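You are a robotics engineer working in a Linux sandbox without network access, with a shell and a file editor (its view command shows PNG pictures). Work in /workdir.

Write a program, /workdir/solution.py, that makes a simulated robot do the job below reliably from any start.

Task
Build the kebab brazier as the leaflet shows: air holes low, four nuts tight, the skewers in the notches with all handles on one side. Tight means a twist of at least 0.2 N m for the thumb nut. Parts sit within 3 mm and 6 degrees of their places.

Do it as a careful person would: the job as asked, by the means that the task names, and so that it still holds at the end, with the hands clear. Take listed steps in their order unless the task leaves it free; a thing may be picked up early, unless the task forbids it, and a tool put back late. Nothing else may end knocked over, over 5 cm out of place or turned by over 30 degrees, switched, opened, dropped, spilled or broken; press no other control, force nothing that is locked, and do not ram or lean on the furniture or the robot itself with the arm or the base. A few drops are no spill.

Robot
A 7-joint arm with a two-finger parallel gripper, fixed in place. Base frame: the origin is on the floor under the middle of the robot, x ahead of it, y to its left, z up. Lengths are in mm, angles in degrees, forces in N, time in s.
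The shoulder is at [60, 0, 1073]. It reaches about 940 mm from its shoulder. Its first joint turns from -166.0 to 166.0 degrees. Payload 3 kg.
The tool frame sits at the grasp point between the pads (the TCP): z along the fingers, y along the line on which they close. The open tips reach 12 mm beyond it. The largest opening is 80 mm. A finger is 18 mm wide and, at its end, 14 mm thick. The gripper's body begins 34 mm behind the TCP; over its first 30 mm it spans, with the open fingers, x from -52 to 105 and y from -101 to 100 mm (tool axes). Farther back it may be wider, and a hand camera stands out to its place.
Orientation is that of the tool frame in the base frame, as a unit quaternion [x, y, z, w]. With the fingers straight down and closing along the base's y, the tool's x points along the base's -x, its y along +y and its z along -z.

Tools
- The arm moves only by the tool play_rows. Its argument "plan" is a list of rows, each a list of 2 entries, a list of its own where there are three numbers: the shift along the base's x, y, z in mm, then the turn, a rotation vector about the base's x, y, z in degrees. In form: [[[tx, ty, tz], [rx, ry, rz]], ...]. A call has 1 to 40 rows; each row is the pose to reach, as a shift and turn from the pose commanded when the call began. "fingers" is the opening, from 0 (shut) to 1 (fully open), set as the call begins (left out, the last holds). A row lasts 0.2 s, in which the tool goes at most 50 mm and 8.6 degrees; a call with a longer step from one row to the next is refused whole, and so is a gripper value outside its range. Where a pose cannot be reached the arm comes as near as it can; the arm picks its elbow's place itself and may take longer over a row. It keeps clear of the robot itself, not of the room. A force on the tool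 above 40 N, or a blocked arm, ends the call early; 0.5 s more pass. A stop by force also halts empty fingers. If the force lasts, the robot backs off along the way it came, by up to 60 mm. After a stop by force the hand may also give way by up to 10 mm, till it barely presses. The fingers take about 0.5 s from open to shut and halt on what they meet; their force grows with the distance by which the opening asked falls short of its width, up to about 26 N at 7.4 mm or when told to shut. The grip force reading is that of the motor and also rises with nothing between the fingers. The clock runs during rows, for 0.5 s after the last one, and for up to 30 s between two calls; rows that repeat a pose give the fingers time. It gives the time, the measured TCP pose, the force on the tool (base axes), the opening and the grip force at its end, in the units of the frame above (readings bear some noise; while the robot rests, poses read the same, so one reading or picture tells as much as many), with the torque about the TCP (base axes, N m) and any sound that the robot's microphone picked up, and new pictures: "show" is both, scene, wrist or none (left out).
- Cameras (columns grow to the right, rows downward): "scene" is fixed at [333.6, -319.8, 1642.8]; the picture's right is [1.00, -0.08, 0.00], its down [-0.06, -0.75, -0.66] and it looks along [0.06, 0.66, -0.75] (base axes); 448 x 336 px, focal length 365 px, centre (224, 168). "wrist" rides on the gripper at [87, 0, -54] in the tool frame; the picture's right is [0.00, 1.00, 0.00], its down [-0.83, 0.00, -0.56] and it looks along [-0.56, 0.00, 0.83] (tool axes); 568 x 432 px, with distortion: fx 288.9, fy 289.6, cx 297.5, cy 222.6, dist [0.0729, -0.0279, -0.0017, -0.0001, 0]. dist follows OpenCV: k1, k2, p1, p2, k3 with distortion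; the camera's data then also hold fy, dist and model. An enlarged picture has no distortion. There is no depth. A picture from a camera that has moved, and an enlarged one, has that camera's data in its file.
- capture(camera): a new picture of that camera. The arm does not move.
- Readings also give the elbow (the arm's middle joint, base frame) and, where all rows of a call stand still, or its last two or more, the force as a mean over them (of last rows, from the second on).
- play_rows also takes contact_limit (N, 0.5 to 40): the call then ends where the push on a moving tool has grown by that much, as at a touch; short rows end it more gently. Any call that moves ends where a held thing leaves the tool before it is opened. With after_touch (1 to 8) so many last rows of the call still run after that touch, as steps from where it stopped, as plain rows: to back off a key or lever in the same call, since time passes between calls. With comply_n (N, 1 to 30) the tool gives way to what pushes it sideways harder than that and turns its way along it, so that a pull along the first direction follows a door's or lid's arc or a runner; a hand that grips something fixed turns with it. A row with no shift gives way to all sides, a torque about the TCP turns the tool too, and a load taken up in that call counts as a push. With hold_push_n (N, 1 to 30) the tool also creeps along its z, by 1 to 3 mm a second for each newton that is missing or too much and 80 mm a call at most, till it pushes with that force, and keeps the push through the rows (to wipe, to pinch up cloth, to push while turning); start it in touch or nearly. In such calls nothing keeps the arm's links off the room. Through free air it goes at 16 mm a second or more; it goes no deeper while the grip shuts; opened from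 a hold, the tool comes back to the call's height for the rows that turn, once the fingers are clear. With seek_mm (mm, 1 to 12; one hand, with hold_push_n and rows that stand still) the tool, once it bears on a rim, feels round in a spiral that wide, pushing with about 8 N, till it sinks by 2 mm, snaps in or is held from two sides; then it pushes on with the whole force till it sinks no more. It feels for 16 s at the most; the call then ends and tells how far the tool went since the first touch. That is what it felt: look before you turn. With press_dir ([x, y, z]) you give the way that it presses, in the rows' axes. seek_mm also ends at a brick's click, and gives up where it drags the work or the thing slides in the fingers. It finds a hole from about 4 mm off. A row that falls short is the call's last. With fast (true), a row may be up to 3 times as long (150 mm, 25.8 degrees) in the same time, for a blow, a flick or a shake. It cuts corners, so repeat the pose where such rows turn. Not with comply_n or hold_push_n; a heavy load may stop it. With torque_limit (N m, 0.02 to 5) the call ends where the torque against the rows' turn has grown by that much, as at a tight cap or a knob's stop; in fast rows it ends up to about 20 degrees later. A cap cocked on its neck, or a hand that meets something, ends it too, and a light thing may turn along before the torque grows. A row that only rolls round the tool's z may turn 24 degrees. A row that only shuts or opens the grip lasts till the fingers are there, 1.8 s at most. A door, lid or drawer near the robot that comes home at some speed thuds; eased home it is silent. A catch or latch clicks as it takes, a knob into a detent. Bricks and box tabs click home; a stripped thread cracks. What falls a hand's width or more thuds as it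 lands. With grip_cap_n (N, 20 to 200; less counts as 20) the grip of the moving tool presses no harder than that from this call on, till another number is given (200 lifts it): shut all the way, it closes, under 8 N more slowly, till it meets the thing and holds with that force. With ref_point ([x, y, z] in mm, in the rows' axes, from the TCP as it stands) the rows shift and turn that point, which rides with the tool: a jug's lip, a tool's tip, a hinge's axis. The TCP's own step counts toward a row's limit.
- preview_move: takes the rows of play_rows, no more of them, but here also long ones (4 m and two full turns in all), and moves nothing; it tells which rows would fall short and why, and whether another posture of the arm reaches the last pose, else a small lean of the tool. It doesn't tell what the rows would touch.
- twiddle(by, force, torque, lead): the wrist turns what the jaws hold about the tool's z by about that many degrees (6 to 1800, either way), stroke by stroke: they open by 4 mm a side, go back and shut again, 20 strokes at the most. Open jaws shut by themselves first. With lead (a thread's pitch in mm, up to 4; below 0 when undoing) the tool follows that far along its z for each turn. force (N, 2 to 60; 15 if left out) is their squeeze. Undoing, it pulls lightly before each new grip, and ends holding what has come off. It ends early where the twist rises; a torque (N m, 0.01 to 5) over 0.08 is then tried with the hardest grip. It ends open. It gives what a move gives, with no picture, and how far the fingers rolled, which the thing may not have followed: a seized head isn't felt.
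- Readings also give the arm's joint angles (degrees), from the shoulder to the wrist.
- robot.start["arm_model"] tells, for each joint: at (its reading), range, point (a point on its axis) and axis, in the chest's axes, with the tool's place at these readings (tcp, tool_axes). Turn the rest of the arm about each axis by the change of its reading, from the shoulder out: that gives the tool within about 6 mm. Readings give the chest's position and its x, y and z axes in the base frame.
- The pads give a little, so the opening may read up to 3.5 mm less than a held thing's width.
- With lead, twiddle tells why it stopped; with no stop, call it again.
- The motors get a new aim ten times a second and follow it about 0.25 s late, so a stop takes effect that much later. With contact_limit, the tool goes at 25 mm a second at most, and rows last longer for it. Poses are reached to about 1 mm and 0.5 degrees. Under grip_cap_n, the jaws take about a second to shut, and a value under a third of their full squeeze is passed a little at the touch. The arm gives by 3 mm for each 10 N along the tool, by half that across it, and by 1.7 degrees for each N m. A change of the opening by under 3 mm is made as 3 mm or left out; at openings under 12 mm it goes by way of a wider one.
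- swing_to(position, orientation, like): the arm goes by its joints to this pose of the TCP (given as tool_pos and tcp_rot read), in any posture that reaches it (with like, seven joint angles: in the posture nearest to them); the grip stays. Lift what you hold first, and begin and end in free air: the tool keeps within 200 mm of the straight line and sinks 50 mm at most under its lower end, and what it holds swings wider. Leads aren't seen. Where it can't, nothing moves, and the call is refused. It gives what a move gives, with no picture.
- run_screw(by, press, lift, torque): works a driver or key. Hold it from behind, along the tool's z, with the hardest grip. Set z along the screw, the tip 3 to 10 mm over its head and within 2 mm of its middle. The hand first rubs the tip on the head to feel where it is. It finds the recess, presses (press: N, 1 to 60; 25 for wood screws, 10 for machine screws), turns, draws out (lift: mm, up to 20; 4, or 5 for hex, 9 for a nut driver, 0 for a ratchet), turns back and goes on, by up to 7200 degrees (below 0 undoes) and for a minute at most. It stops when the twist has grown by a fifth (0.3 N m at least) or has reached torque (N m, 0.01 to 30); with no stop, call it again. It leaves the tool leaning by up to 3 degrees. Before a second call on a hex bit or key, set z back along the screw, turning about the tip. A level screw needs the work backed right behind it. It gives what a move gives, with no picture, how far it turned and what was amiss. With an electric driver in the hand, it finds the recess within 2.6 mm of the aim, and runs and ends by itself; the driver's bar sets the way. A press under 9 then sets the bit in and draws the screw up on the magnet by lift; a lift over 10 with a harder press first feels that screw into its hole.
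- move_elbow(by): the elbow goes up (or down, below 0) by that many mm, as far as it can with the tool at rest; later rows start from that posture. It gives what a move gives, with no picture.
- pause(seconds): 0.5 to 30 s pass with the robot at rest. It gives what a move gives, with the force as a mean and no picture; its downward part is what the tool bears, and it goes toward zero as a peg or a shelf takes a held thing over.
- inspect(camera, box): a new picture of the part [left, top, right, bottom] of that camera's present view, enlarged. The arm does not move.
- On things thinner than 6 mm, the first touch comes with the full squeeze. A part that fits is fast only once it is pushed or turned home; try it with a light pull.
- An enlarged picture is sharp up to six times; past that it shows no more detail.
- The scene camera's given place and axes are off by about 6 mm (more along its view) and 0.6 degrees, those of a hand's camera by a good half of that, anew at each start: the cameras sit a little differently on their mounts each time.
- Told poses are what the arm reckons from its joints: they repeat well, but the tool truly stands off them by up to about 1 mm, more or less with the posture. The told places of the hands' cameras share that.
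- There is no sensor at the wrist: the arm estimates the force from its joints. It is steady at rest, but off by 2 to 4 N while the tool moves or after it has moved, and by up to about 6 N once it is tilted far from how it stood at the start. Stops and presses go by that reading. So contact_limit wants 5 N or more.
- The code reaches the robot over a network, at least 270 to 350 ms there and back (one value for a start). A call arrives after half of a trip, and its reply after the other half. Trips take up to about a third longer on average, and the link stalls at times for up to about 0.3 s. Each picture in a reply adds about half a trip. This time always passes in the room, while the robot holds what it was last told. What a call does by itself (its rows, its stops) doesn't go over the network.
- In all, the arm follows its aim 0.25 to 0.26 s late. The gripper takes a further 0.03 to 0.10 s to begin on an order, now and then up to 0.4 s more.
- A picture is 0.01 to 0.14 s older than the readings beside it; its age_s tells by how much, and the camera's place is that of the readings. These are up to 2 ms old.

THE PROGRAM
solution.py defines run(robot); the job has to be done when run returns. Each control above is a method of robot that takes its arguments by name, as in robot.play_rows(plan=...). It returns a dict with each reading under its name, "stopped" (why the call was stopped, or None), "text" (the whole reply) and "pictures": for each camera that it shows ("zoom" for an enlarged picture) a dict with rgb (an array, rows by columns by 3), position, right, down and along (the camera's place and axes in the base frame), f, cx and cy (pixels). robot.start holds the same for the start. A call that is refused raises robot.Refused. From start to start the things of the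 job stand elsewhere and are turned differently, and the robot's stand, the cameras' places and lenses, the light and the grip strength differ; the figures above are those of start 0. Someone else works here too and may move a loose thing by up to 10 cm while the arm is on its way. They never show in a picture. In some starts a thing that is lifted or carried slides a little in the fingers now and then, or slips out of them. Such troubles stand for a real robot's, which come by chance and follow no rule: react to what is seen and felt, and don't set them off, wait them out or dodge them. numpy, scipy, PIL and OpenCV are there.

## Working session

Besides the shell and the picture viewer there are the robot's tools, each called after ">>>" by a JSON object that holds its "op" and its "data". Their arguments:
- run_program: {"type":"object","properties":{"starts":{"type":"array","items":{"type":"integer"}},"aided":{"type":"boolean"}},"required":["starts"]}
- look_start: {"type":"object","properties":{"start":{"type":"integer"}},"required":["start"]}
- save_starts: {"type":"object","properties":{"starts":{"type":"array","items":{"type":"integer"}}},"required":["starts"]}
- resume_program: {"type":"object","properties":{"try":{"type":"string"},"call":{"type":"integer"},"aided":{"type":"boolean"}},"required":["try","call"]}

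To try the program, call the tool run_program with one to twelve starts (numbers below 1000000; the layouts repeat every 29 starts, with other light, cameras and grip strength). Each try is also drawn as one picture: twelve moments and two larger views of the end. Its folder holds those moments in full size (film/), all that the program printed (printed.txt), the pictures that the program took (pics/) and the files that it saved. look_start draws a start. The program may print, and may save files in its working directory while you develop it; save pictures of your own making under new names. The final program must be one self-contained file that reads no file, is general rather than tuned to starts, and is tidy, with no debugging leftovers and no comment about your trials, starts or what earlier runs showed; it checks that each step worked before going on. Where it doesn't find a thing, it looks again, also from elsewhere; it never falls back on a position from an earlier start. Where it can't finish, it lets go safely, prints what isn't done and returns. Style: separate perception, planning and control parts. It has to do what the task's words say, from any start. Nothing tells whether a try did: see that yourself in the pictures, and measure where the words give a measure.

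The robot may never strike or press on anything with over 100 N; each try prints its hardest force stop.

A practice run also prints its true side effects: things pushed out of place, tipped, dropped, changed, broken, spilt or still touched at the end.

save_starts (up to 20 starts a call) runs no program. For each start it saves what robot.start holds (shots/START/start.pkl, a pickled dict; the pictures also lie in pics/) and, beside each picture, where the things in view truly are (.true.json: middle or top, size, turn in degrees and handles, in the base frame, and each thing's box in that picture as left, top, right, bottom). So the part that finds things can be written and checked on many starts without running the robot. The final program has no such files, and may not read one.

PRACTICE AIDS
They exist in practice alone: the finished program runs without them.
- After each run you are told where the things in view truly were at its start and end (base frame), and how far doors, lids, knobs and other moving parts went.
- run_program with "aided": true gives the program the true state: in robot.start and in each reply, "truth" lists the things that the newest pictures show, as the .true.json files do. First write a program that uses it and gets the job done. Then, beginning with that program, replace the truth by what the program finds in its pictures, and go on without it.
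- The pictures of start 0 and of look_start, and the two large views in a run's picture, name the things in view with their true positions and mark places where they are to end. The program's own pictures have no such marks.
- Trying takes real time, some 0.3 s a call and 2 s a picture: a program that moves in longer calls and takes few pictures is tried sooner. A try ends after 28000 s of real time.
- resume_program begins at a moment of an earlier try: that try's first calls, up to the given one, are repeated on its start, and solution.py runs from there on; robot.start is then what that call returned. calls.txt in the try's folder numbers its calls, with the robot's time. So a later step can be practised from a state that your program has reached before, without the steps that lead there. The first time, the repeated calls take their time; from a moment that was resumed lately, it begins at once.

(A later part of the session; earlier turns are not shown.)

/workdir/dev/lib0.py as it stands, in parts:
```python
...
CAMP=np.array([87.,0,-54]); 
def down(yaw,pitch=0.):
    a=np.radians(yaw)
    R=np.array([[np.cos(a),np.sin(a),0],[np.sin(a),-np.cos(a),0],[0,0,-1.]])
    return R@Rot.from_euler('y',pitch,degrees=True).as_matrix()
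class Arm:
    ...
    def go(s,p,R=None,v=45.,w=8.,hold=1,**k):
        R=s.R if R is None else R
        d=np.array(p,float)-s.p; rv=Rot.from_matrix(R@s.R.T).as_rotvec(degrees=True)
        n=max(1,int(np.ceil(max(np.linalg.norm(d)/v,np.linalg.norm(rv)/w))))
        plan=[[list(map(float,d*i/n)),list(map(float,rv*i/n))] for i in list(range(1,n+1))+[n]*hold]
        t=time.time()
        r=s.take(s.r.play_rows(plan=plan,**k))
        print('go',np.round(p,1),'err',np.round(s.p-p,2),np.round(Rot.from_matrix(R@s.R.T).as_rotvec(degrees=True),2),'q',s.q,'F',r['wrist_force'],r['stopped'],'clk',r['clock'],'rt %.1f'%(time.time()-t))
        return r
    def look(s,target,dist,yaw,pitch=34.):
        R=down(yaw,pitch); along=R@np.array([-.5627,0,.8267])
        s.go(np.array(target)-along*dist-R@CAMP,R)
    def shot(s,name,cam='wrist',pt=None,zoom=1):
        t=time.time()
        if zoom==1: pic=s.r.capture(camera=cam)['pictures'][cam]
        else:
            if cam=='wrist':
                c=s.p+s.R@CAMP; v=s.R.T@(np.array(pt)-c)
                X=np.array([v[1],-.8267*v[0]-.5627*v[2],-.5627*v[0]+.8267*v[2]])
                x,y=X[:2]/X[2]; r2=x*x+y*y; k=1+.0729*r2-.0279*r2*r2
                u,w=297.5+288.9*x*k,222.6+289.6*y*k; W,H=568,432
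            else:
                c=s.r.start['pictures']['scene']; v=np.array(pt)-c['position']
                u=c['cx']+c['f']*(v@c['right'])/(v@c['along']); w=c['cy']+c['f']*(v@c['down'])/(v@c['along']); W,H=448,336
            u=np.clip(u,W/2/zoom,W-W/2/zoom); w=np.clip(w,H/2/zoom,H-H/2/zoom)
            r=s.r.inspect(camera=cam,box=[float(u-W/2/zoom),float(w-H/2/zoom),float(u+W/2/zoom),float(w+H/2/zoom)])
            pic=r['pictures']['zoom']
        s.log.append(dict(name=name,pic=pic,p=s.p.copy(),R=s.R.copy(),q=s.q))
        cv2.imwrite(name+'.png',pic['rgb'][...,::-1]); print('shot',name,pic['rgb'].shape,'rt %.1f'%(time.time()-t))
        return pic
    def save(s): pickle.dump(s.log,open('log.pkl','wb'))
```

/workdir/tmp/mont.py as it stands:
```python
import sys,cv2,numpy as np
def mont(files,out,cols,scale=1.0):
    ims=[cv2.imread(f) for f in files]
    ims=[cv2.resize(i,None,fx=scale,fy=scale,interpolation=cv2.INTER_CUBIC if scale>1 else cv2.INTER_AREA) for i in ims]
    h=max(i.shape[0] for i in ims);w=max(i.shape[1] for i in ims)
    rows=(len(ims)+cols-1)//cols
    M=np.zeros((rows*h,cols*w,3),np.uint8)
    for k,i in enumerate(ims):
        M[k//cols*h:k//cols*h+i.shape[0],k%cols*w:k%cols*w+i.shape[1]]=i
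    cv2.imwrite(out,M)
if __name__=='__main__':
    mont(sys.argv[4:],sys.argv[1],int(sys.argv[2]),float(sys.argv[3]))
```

View /workdir/tmp/a.png

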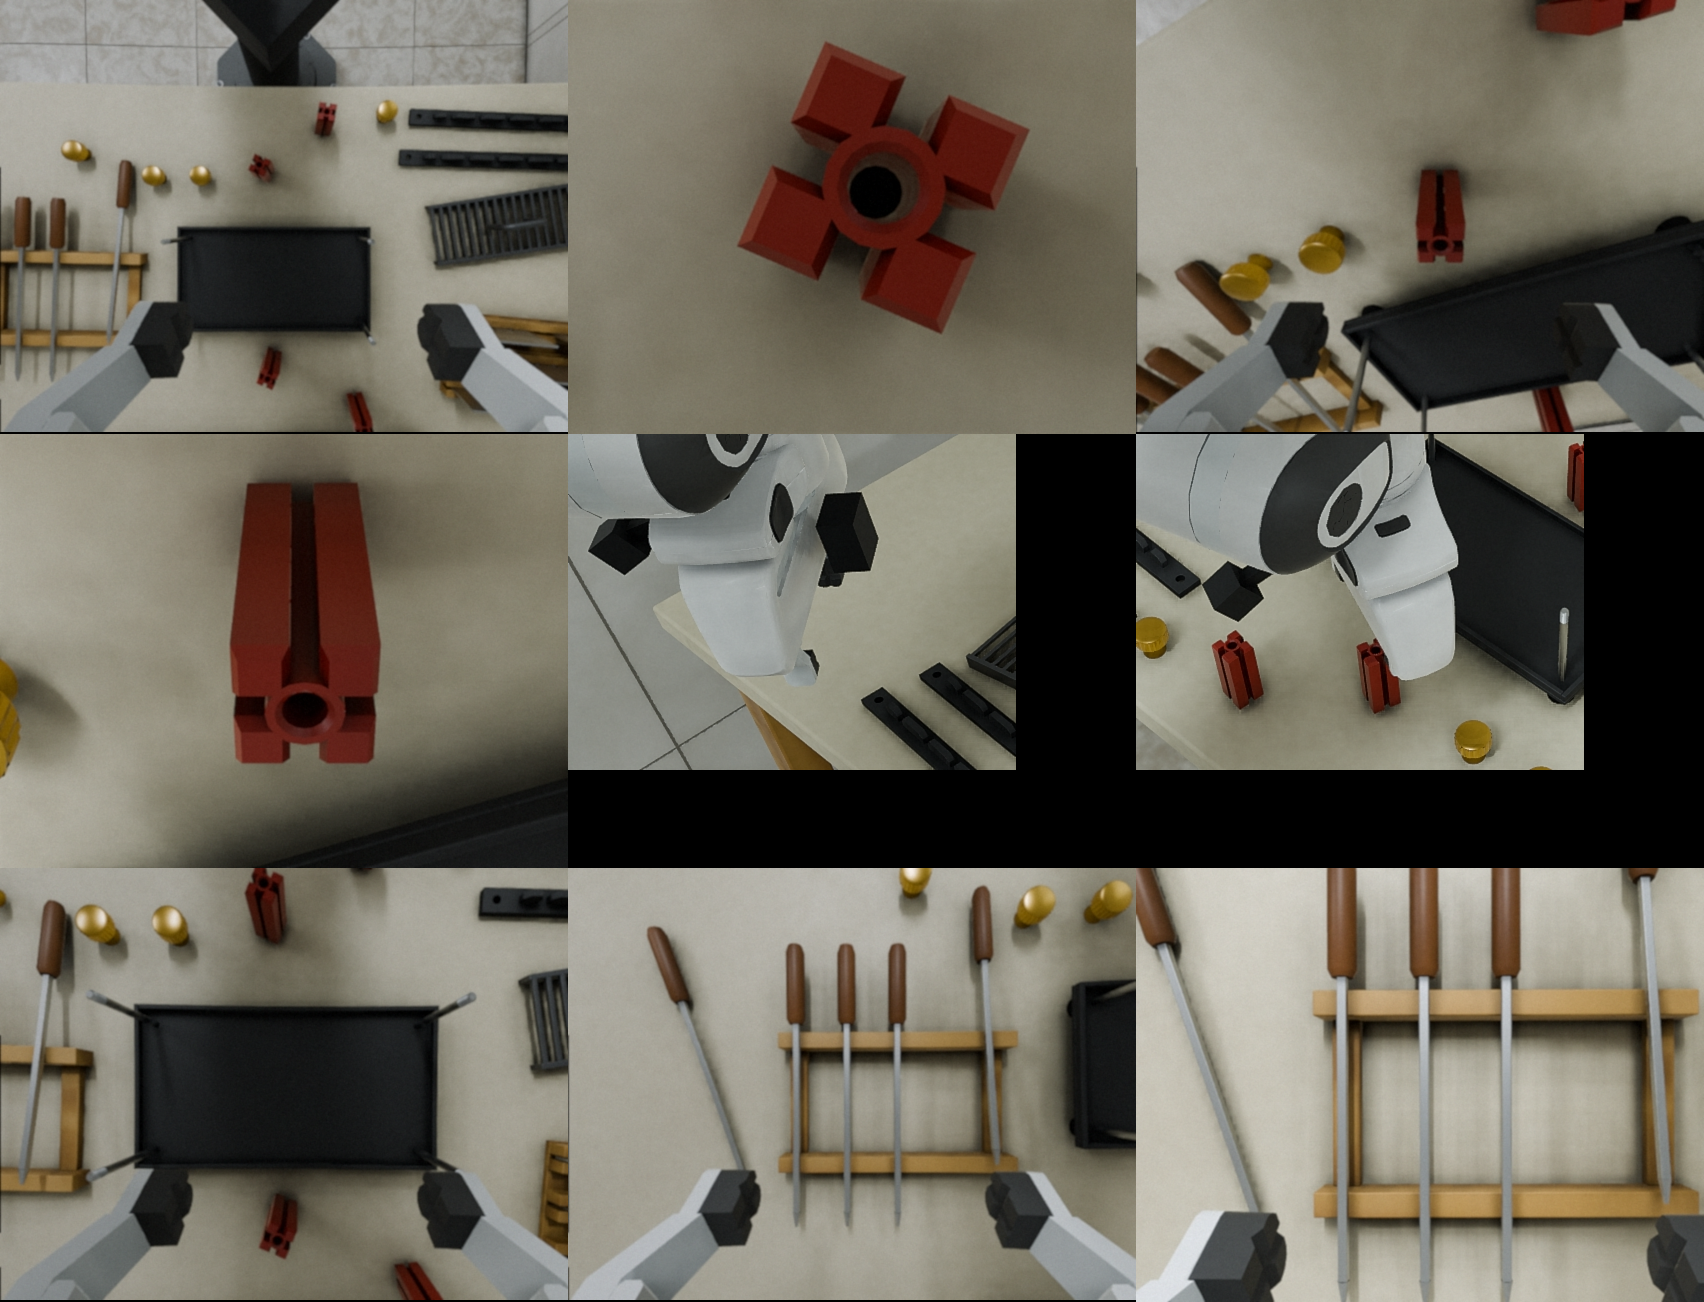

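View /workdir/tmp/b.png

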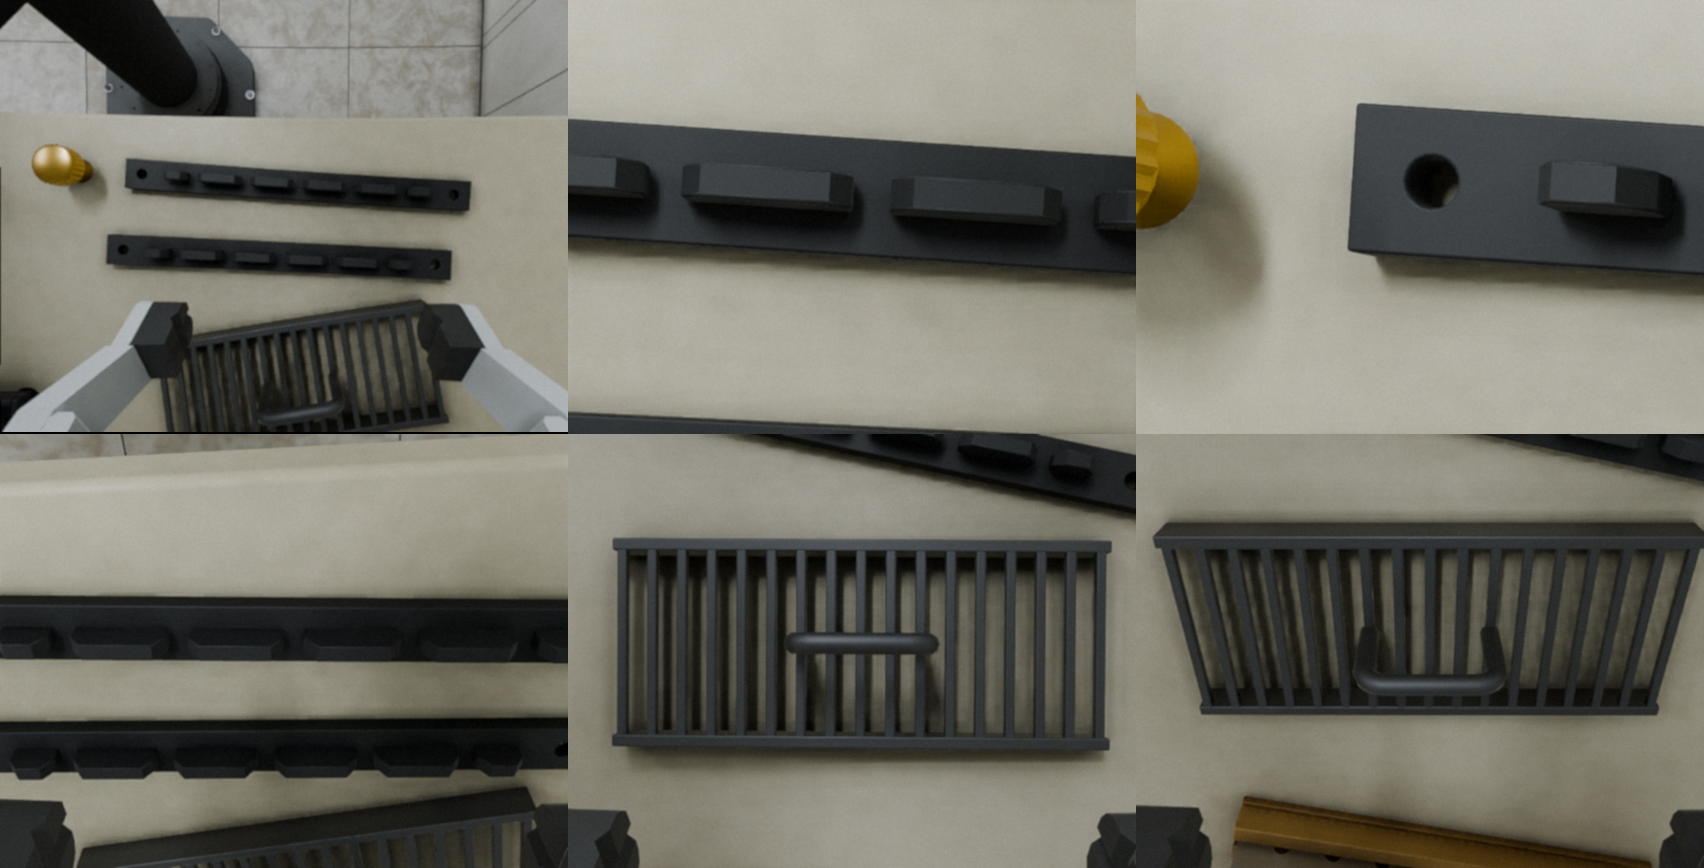

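```bash
cd /workdir; sed -i "s/^        print('go'/        P('go'/; s/; print('shot'/; P('shot'/" dev/lib0.py; cat >> dev/lib0.py <<'E'
def P(*a):
    with open('out.txt','a') as f: print(*a,file=f)
E
cat dev/lib0.py > solution.py; cat >> solution.py <<'E'
def run(robot):
    a=Arm(robot)
    a.go(a.p+[0,0,60])
    B=np.array([380,451,0.])
    a.go(B+[0,0,980],down(135)); a.shot('cal0')
    for i,y in enumerate((180,225,270,315,360,405)):
        a.go(B+[0,0,980],down(y)); a.shot('cal%d'%(i+1))
    a.go(B+[60,60,930],down(405)); a.shot('cal7')
    a.look(B+[0,0,760],300,405); a.shot('cal8')
    rods=[B+[0,0,840]+np.array([sx*115*.7071+sy*55*.7071,-sx*115*.7071+sy*55*.7071,0]) for sx in(-1,1) for sy in(-1,1)]
    for i,r in enumerate(rods): a.shot('cal8_%d'%i,pt=r-[0,0,45],zoom=3.5)
    # plates
    a.look([212,770,790],220,400); a.shot('plate_a'); a.shot('plate_b',pt=[212,770,790],zoom=1.7)
    a.go([212,778,900],down(310)); a.shot('plate_c')
    a.go([180,740,900],down(220)); a.shot('plate_d'); a.shot('plate_e',pt=[212,778,780],zoom=2)
    # leaflet
    a.go([430,490,980],down(225))
    a.go([480,540,930],down(225,-25)); a.shot('leaf_a')
    # nuts
    a.go([430,400,980],down(225))
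    a.go([420,180,900],down(225)); a.shot('nut_a',pt=[448,142,753],zoom=5)
    a.go([380,110,790],down(205)); a.shot('nut_b',pt=[448,142,753],zoom=6); a.shot('nut_c')
    a.go([380,110,900],down(205))
    a.go([330,330,870],down(225)); a.shot('rod_a'); a.shot('rod_b',pt=rods[2]-[0,0,10],zoom=6); a.shot('rod_c',pt=rods[2]-[0,0,85],zoom=4); a.shot('rod_d',pt=rods[3]-[0,0,10],zoom=6)
    # hand
    a.go([420,150,1000],down(225))
    c=robot.start['pictures']['scene']
    a.go([480,100,1150],down(180))
    v=np.array([480,100,1180])-c['position']; v/=np.linalg.norm(v)
    x=np.cross(v,[0,0,-1.]); x/=np.linalg.norm(x); R=np.c_[x,v,np.cross(x,v)]
    a.go([480,100,1150],R); a.shot('hand2','scene',a.p-a.R[:,2]*50,3)
    a.go(a.p,R@Rot.from_euler('z',90,degrees=True).as_matrix(),fingers=0.3); a.shot('hand3','scene',a.p-a.R[:,2]*50,2.3)
    a.save()
E
```

```text
(no output)
```

>>> {"op": "run_program", "data": {"starts": [0]}}

```text
start 0: the program ran to its end; ended at 75 s after 52 calls; force stops 0; side effects: none; picture: runs/005_start0/film.png
truly, at the start (base frame, mm): corner post middle [287.0, 336.0, 771.0], turned -158.0 degrees; corner post middle [423.0, 654.0, 771.0], turned -127.0 degrees; corner post middle [183.0, 349.0, 771.0], turned -143.0 degrees; corner post middle [464.0, 529.0, 771.0], turned 22.0 degrees; long plate middle [212.0, 778.0, 775.0], turned -50.0 degrees; short plate middle [139.0, 800.0, 775.0], turned -50.0 degrees; notched rail middle [4.0, 521.0, 749.0], turned -48.0 degrees; long plate middle [244.0, 805.0, 775.0], turned -50.0 degrees; short plate middle [222.0, 702.0, 775.0], turned -50.0 degrees; notched rail middle [51.0, 549.0, 749.0], turned -47.0 degrees; coal grate middle [103.0, 623.0, 766.0], turned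 -36.0 degrees; short skewer middle [498.0, 275.0, 764.0], turned -46.0 degrees; short skewer middle [696.0, 111.0, 746.0], turned -28.0 degrees; short skewer middle [592.0, 257.0, 764.0], turned -47.0 degrees; short skewer middle [623.0, 225.0, 764.0], turned -47.0 degrees; short skewer middle [653.0, 193.0, 764.0], turned -47.0 degrees
truly, at the end (base frame, mm): corner post middle [287.0, 336.0, 771.0], turned -158.0 degrees; corner post middle [423.0, 654.0, 771.0], turned -127.0 degrees; corner post middle [183.0, 349.0, 771.0], turned -143.0 degrees; corner post middle [464.0, 529.0, 771.0], turned 22.0 degrees; long plate middle [212.0, 778.0, 775.0], turned -50.0 degrees; short plate middle [139.0, 800.0, 775.0], turned -50.0 degrees; notched rail middle [4.0, 521.0, 749.0], turned -48.0 degrees; long plate middle [244.0, 805.0, 775.0], turned -50.0 degrees; short plate middle [222.0, 702.0, 775.0], turned -50.0 degrees; notched rail middle [51.0, 549.0, 749.0], turned -47.0 degrees; coal grate middle [103.0, 623.0, 766.0], turned -36.0 degrees; short skewer middle [498.0, 275.0, 764.0], turned -46.0 degrees; short skewer middle [696.0, 111.0, 746.0], turned -28.0 degrees; short skewer middle [592.0, 257.0, 764.0], turned -47.0 degrees; short skewer middle [623.0, 225.0, 764.0], turned -47.0 degrees; short skewer middle [653.0, 193.0, 764.0], turned -47.0 degrees
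```

```bash
cd /workdir/runs/005_start0; grep go out.txt | cut -c1-150; python3 ../../tmp/mont.py ../../tmp/a.png 3 1 cal0.png cal2.png cal8_0.png plate_b.png plate_c.png plate_e.png nut_a.png nut_b.png leaf_a.png;  python3 ../../tmp/mont.py ../../tmp/b.png 3 1 rod_a.png rod_b.png rod_c.png  rod_d.png hand2.png hand3.png
```

```text
go [ -11.   423.2 1064.7] err [ 0.2 -0.2  0. ] [-0.11 -0.   -0.  ] q [54.1, -27.4, 42.2, 140.3, 20.4, 62.3, 83.0] F [1.4, 0.2, -0.5] None clk 1.3 rt 0
go [380. 451. 980.] err [-1.   0.8  0.6] [ 0.02 -0.26 -0.08] q [24.8, 8.3, 30.6, 123.5, -5.4, 49.6, 103.5] F [2.1, 0.1, -0.3] None clk 5.0 rt 0.8
go [380. 451. 980.] err [ 0.4 -0.7 -0.6] [0.   0.   0.23] q [21.6, 8.5, 33.6, 123.9, -6.1, 49.2, 59.2] F [2.2, 0.4, 0.7] None clk 7.8 rt 0.6
go [380. 451. 980.] err [-0.1  0.3  0.1] [-0.38 -0.28 -0.03] q [18.3, 8.8, 37.0, 123.9, -6.6, 49.1, 14.1] F [2.4, -0.4, -1.0] None clk 10.6 rt 0.6
go [380. 451. 980.] err [0.  0.3 0.1] [-0.4   0.4   0.08] q [14.9, 9.0, 40.6, 124.1, -8.0, 48.7, -29.6] F [3.9, -0.2, -0.6] None clk 14.1 rt 0.7
go [380. 451. 980.] err [ 0.3 -0.5 -0.2] [ 0.41  0.08 -0.44] q [11.1, 10.1, 44.5, 123.5, -9.6, 49.9, -74.0] F [2.2, 0.0, 0.8] None clk 17.2 rt 0.7
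go [380. 451. 980.] err [ 0.8 -0.7 -0.2] [-0.11 -0.34  0.11] q [6.4, 10.9, 49.2, 123.6, -10.4, 49.8, -118.0] F [2.5, 0.3, 0.8] None clk 20.1 rt 0.6
go [380. 451. 980.] err [-0.9  1.3  0.2] [-0.04  0.11  0.08] q [1.4, 12.2, 54.8, 123.5, -13.1, 50.0, -160.9] F [3.7, -0.1, 0.3] None clk 22.9 rt 0.6
go [440. 511. 930.] err [-0.1 -0.6 -0.6] [0.11 0.04 0.23] q [13.6, 32.6, 44.5, 105.7, -28.2, 53.3, -153.8] F [1.5, 1.0, -1.0] None clk 25.1 rt 0.5
go [351.2 422.2 966.6] err [-0.15 -0.65  0.81] [-0.    0.16 -0.26] q [2.1, -1.7, 44.5, 147.2, -64.1, -0.2, -114.1] F [1.8, 0.0, -1.8] None clk 28.1 rt
go [180.6 743.6 916.6] err [ 0.31  0.66 -0.69] [-0.17 -0.05  0.2 ] q [49.1, 47.8, 44.4, 91.1, -79.8, 49.8, -88.8] F [1.8, -1.4, -2.6] None clk 33.8 rt
go [212 778 900] err [-0.1 -0.5  0.5] [-0.16  0.2  -0.2 ] q [59.1, 68.1, 45.5, 47.8, -43.0, 76.6, -38.2] F [2.1, -0.3, -0.5] None clk 38.3 rt 0.9
go [180 740 900] err [0.7 0.4 0.5] [-0.15  0.07  0.23] q [55.2, 54.6, 39.3, 71.3, -34.5, 65.6, 56.5] F [2.4, 0.5, 0.7] None clk 42.6 rt 0.9
go [430 490 980] err [-0.5 -0.5 -0.9] [-0.12 -0.3  -0.03] q [8.6, 24.1, 48.5, 109.7, -21.3, 55.8, 21.9] F [1.3, 1.9, -0.6] None clk 46.6 rt 0.7
go [480 540 930] err [0.2 0.7 0.5] [ 0.38  0.28 -0.05] q [19.5, 30.3, 32.9, 111.7, -46.4, 22.8, 40.2] F [2.2, -0.7, -2.4] None clk 48.5 rt 0.5
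go [430 400 980] err [-0.6 -0.4 -0.9] [ 0.    0.   -0.03] q [-7.4, 10.2, 55.7, 125.6, -11.1, 49.2, 10.1] F [1.8, -0.2, -0.5] None clk 51.0 rt 0.6
go [420 180 900] err [ 0.  -0.5  0.4] [ 0.    0.   -0.03] q [-15.8, -8.4, 44.2, 155.4, 11.4, 31.1, -26.6] F [2.9, 0.8, -0.2] None clk 53.3 rt 0.6
go [380 110 790] err [0.5 0.4 0.7] [-0.22 -0.05  0.29] q [-13.8, 10.9, 23.9, 163.6, -33.3, 7.7, 18.1] F [2.5, 0.5, -0.5] None clk 55.6 rt 0.5
go [380 110 900] err [-0.2  0.8 -0.9] [ 0.14 -0.09  0.18] q [-18.9, -21.4, 44.6, 165.8, 27.8, 33.0, -25.0] F [2.2, 1.0, -1.1] None clk 58.7 rt 0.5
go [330 330 870] err [ 0.1 -0.7  0.2] [-0.04  0.11 -0.18] q [-18.4, 5.9, 66.9, 151.5, -12.2, 26.5, 14.1] F [2.8, 0.4, -0.3] None clk 60.9 rt 0.6
go [ 420  150 1000] err [-0.9 -0.2  0.5] [-0.15  0.06 -0.18] q [-13.8, -27.3, 36.8, 152.5, 20.7, 51.7, -38.5] F [2.1, 1.0, -1.0] None clk 65.4 rt 0.6
go [ 480  100 1150] err [0.7 0.3 0.2] [-0.11 -0.11  0.23] q [-30.5, -29.2, 36.9, 129.9, 17.7, 75.1, -1.8] F [1.7, 1.2, -1.7] None clk 67.8 rt 0.6
go [ 480  100 1150] err [ 0.1  0.3 -0.5] [ 0.33  0.03 -0.23] q [-54.9, -18.5, 75.7, 114.4, -19.1, 98.6, 36.4] F [2.6, 1.1, 1.5] None clk 70.2 rt 0.6
go [ 480.1  100.3 1149.5] err [ 0.2 -0.5  0. ] [-0.18  0.25 -0.03] q [-68.7, -50.1, 75.5, 115.3, 3.5, 94.5, 102.7] F [1.7, 0.3, 2.2] None clk 74.2 rt 
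```

View /workdir/tmp/a.png

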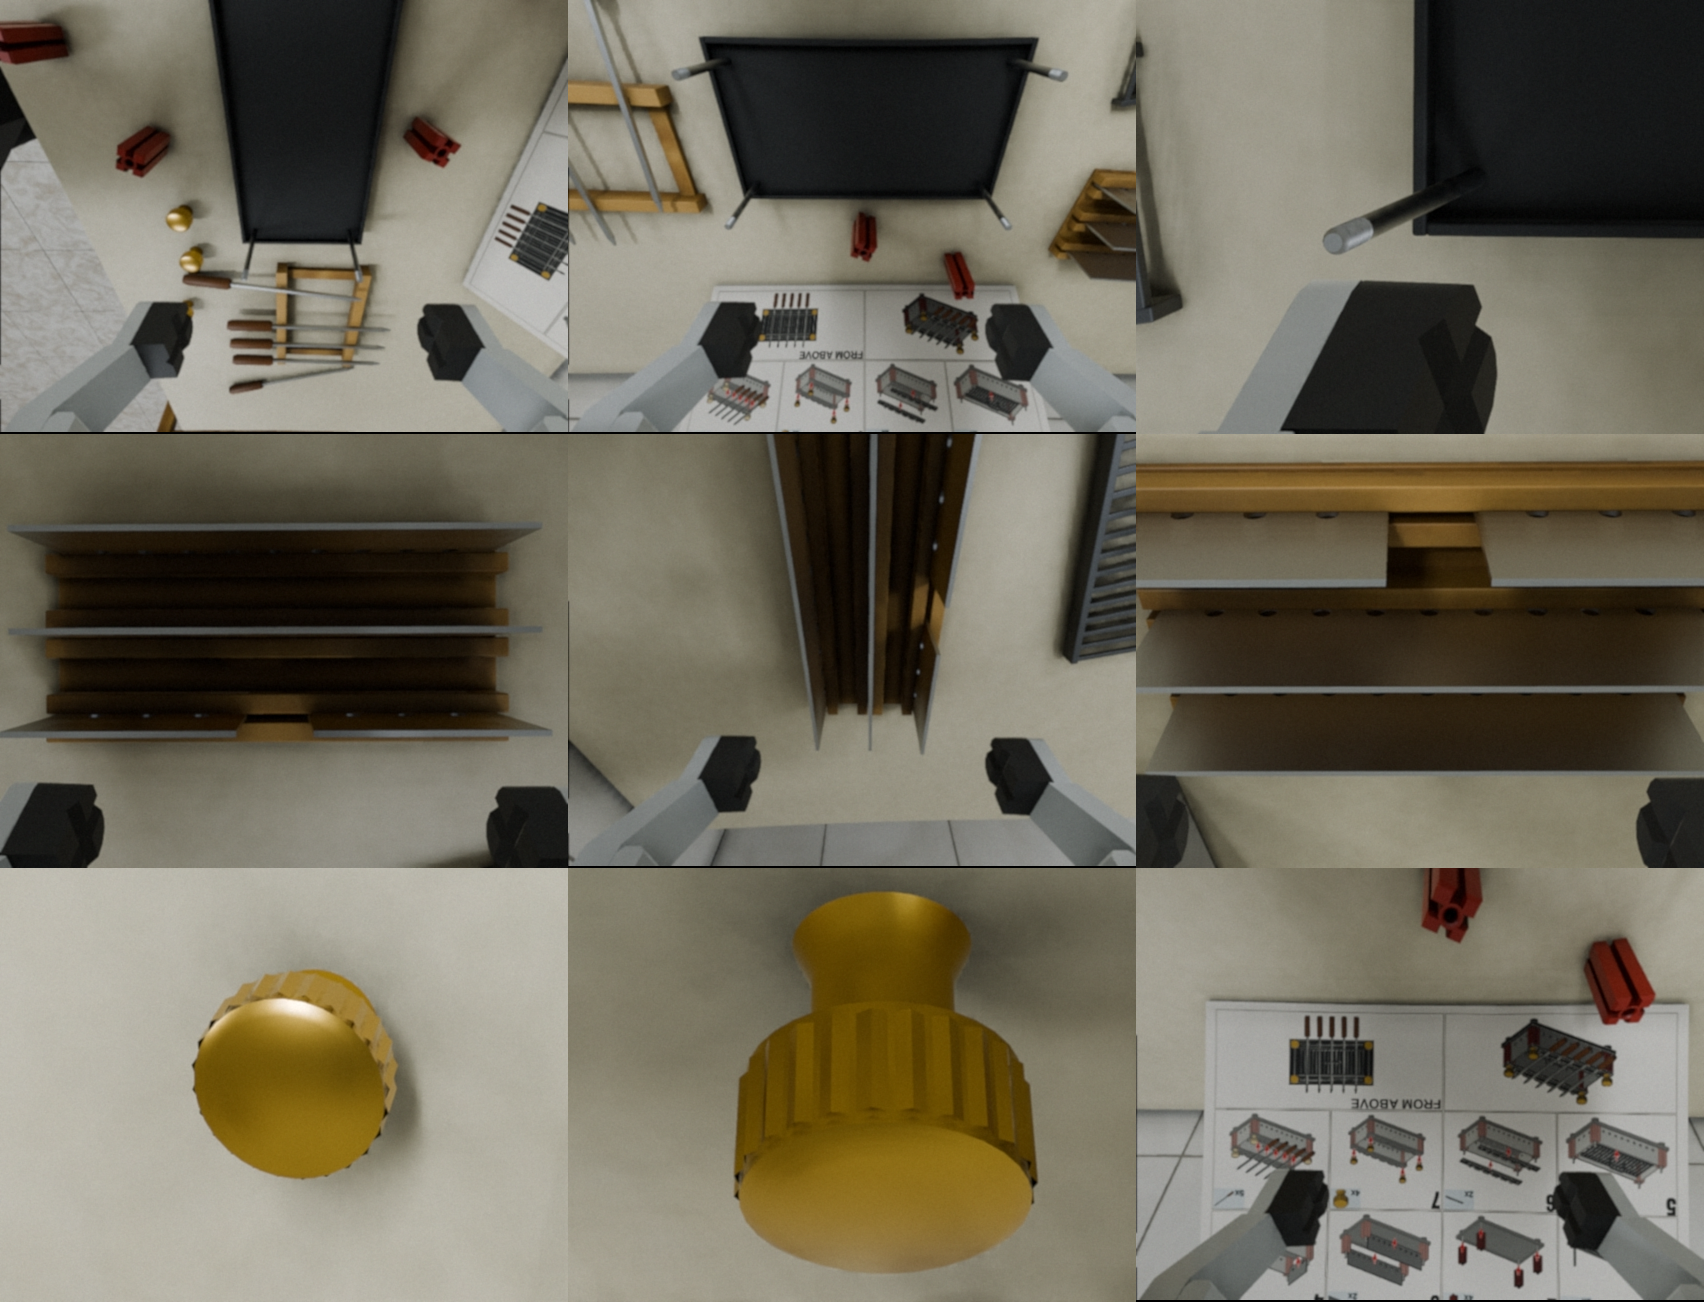

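View /workdir/tmp/b.png

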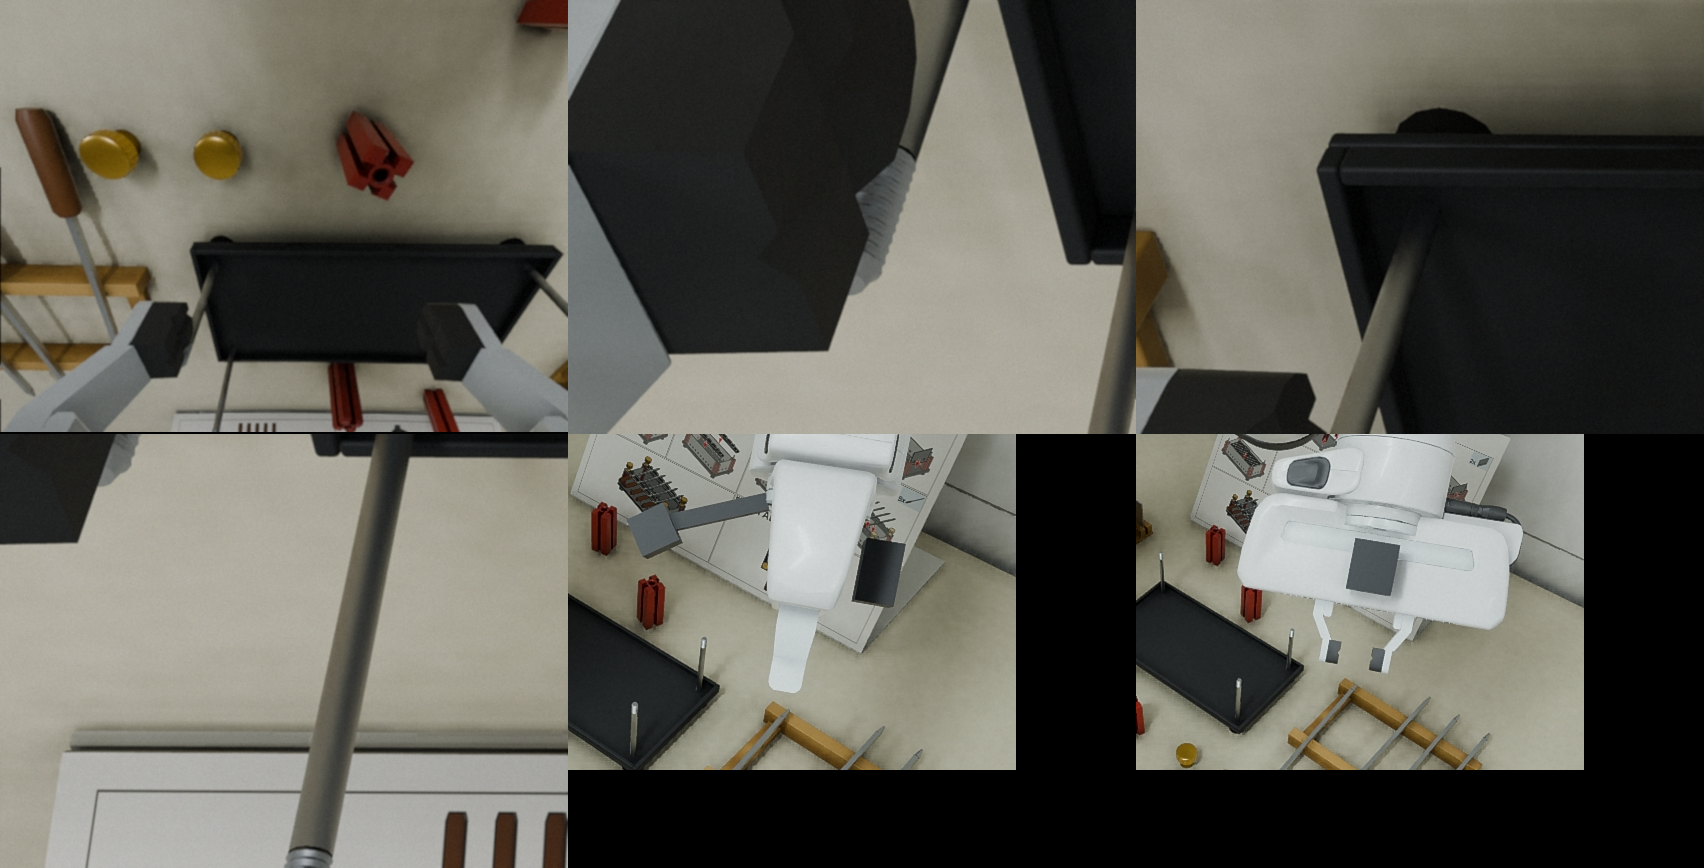

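```bash
cd /workdir; python3 - <<'E'
import json,glob,numpy as np
seen={}
for s in range(20):
    d=json.load(open(f'/workdir/shots/{s}/pics/000_wrist.true.json'))
    for t in d['things']:
        if t['name'] not in ('corner post','long plate','short plate','notched rail','short skewer','coal grate'):
            seen.setdefault(t['name'],[]).append((s,t))
for k,v in seen.items():
    print(k,{a:b for a,b in v[0][1].items() if a!='box'})
    if k!='thumb nut': print('    ',[(s,t['centre'][:2],t['yaw']) for s,t in v])
E
python3 -c "
import pickle
L=pickle.load(open('/workdir/runs/005_start0/log.pkl','rb'))
for l in L[8:11]: print(l['name'],{k:v for k,v in l['pic'].items() if k!='rgb'})
"
```

```text
cal8 {'position': array([ 380. ,  451.2, 1060.8]), 'right': array([ 0.7115, -0.7027,  0.0013]), 'down': array([-0.7027, -0.7115,  0.0019]), 'along': array([-5.0e-04, -2.2e-03, -1.0e+00]), 'f': 288.9, 'cx': 297.5, 'cy': 222.6, 'fy': 289.6, 'dist': array([ 0.0729, -0.0279, -0.0017, -0.0001,  0.    ]), 'model': 'radial', 'age_s': 0.019}
cal8_0 {'position': array([ 380.1,  451.3, 1060.9]), 'right': array([ 0.7115, -0.7027,  0.0015]), 'down': array([-0.7027, -0.7115,  0.0019]), 'along': array([-3.0e-04, -2.3e-03, -1.0e+00]), 'f': 1029.7, 'cx': 727.5, 'cy': 5.3, 'age_s': 0.028}
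cal8_1 {'position': array([ 380.1,  451.3, 1060.9]), 'right': array([ 0.7115, -0.7027,  0.0015]), 'down': array([-0.7027, -0.7115,  0.0018]), 'along': array([-2.0e-04, -2.3e-03, -1.0e+00]), 'f': 1031.7, 'cx': 726.7, 'cy': 432.4, 'age_s': 0.017}
```

```bash
cd /workdir; python3 - <<'E'
import json
d=json.load(open('shots/2/pics/000_wrist.true.json')); print([t['name'] for t in d['things']])
E
cat dev/lib0.py > solution.py; cat >> solution.py <<'E'
def run(robot):
    import json
    a=Arm(robot)
    seen={}
    def note(r):
        for t in r.get('truth',[]): seen[(t['name'],tuple(t['centre']))]=t
    a.go(a.p+[0,0,60])
    a.go([430,490,980],down(225))
    note(a.go([480,540,930],down(225,-25),show='wrist'))
    # leaflet, face on
    a.shot('leaf_a')
    c=a.p+a.R@CAMP
    a.go([530,500,900],down(225,-28)); a.shot('leaf_b')
    r=robot.inspect(camera='wrist',box=[230,110,370,216]); 
    a.log.append(dict(name='leaf_c',pic=r['pictures']['zoom'])); cv2.imwrite('leaf_c.png',r['pictures']['zoom']['rgb'][...,::-1])
    a.go([430,400,980],down(225))
    note(a.go([420,180,900],down(225),show='wrist'))
    # skewer details
    a.look([560,228,764],130,223); a.shot('sk_a'); a.shot('sk_b',pt=[560,200,764],zoom=3)
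    a.go([560,228,860],down(313)); a.shot('sk_c'); a.shot('sk_d',pt=[592,257,764],zoom=1.5)
    a.go([620,300,860],down(313)); a.shot('sk_e'); a.shot('sk_f',pt=[670,330,764],zoom=4)
    a.go([620,300,980],down(225))
    note(a.go([180,740,920],down(220),show='wrist'))
    a.go([20,540,900],down(222))
    a.go([-5,510,800],down(222,-15)); a.shot('rl_a'); a.shot('rl_b',pt=[4,521,750],zoom=2.5)
    a.go([0,520,900],down(222))
    # fingers
    for o in (1,.5,.25,0):
        a.go(a.p,fingers=o,hold=4); a.shot('fing%d'%(o*100)); P(o,a.last['opening'],a.last['gripper_force'])
    a.shot('fing0z',pt=a.p,zoom=3)
    for t in seen.values():
        if t['name'] not in ('corner post','long plate','short plate','notched rail','short skewer','coal grate'): P(t)
    a.save()
E
```

```text
['corner post', 'corner post', 'corner post', 'corner post', 'long plate', 'short plate', 'notched rail', 'long plate', 'short plate', 'notched rail', 'coal grate', 'short skewer', 'short skewer', 'short skewer', 'short skewer', 'short skewer']
```

>>> {"op": "run_program", "data": {"starts": [0], "aided": true}}

```text
start 0: the program ran to its end; ended at 52 s after 34 calls; force stops 0; side effects: none; picture: runs/006_start0/film.png
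truly, at the start (base frame, mm): corner post middle [287.0, 336.0, 771.0], turned -158.0 degrees; corner post middle [423.0, 654.0, 771.0], turned -127.0 degrees; corner post middle [183.0, 349.0, 771.0], turned -143.0 degrees; corner post middle [464.0, 529.0, 771.0], turned 22.0 degrees; long plate middle [212.0, 778.0, 775.0], turned -50.0 degrees; short plate middle [139.0, 800.0, 775.0], turned -50.0 degrees; notched rail middle [4.0, 521.0, 749.0], turned -48.0 degrees; long plate middle [244.0, 805.0, 775.0], turned -50.0 degrees; short plate middle [222.0, 702.0, 775.0], turned -50.0 degrees; notched rail middle [51.0, 549.0, 749.0], turned -47.0 degrees; coal grate middle [103.0, 623.0, 766.0], turned -36.0 degrees; short skewer middle [498.0, 275.0, 764.0], turned -46.0 degrees; short skewer middle [696.0, 111.0, 746.0], turned -28.0 degrees; short skewer middle [592.0, 257.0, 764.0], turned -47.0 degrees; short skewer middle [623.0, 225.0, 764.0], turned -47.0 degrees; short skewer middle [653.0, 193.0, 764.0], turned -47.0 degrees
truly, at the end (base frame, mm): corner post middle [287.0, 336.0, 771.0], turned -158.0 degrees; corner post middle [423.0, 654.0, 771.0], turned -127.0 degrees; corner post middle [183.0, 349.0, 771.0], turned -143.0 degrees; corner post middle [464.0, 529.0, 771.0], turned 22.0 degrees; long plate middle [212.0, 778.0, 775.0], turned -50.0 degrees; short plate middle [139.0, 800.0, 775.0], turned -50.0 degrees; notched rail middle [4.0, 521.0, 749.0], turned -48.0 degrees; long plate middle [244.0, 805.0, 775.0], turned -50.0 degrees; short plate middle [222.0, 702.0, 775.0], turned -50.0 degrees; notched rail middle [51.0, 549.0, 749.0], turned -47.0 degrees; coal grate middle [103.0, 623.0, 766.0], turned -36.0 degrees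; short skewer middle [498.0, 275.0, 764.0], turned -46.0 degrees; short skewer middle [696.0, 111.0, 746.0], turned -28.0 degrees; short skewer middle [592.0, 257.0, 764.0], turned -47.0 degrees; short skewer middle [623.0, 225.0, 764.0], turned -47.0 degrees; short skewer middle [653.0, 193.0, 764.0], turned -47.0 degrees
```

```bash
cd /workdir/runs/006_start0; grep -v "^go\|^shot" out.txt | cut -c1-250; python3 ../../tmp/mont.py ../../tmp/a.png 3 1 leaf_c.png sk_a.png sk_b.png sk_d.png sk_f.png rl_b.png fing50.png fing0.png fing0z.png
```

```text
1 79.9 0.0
0.5 40.0 0.0
0.25 20.0 0.1
0 0.0 20.6
```

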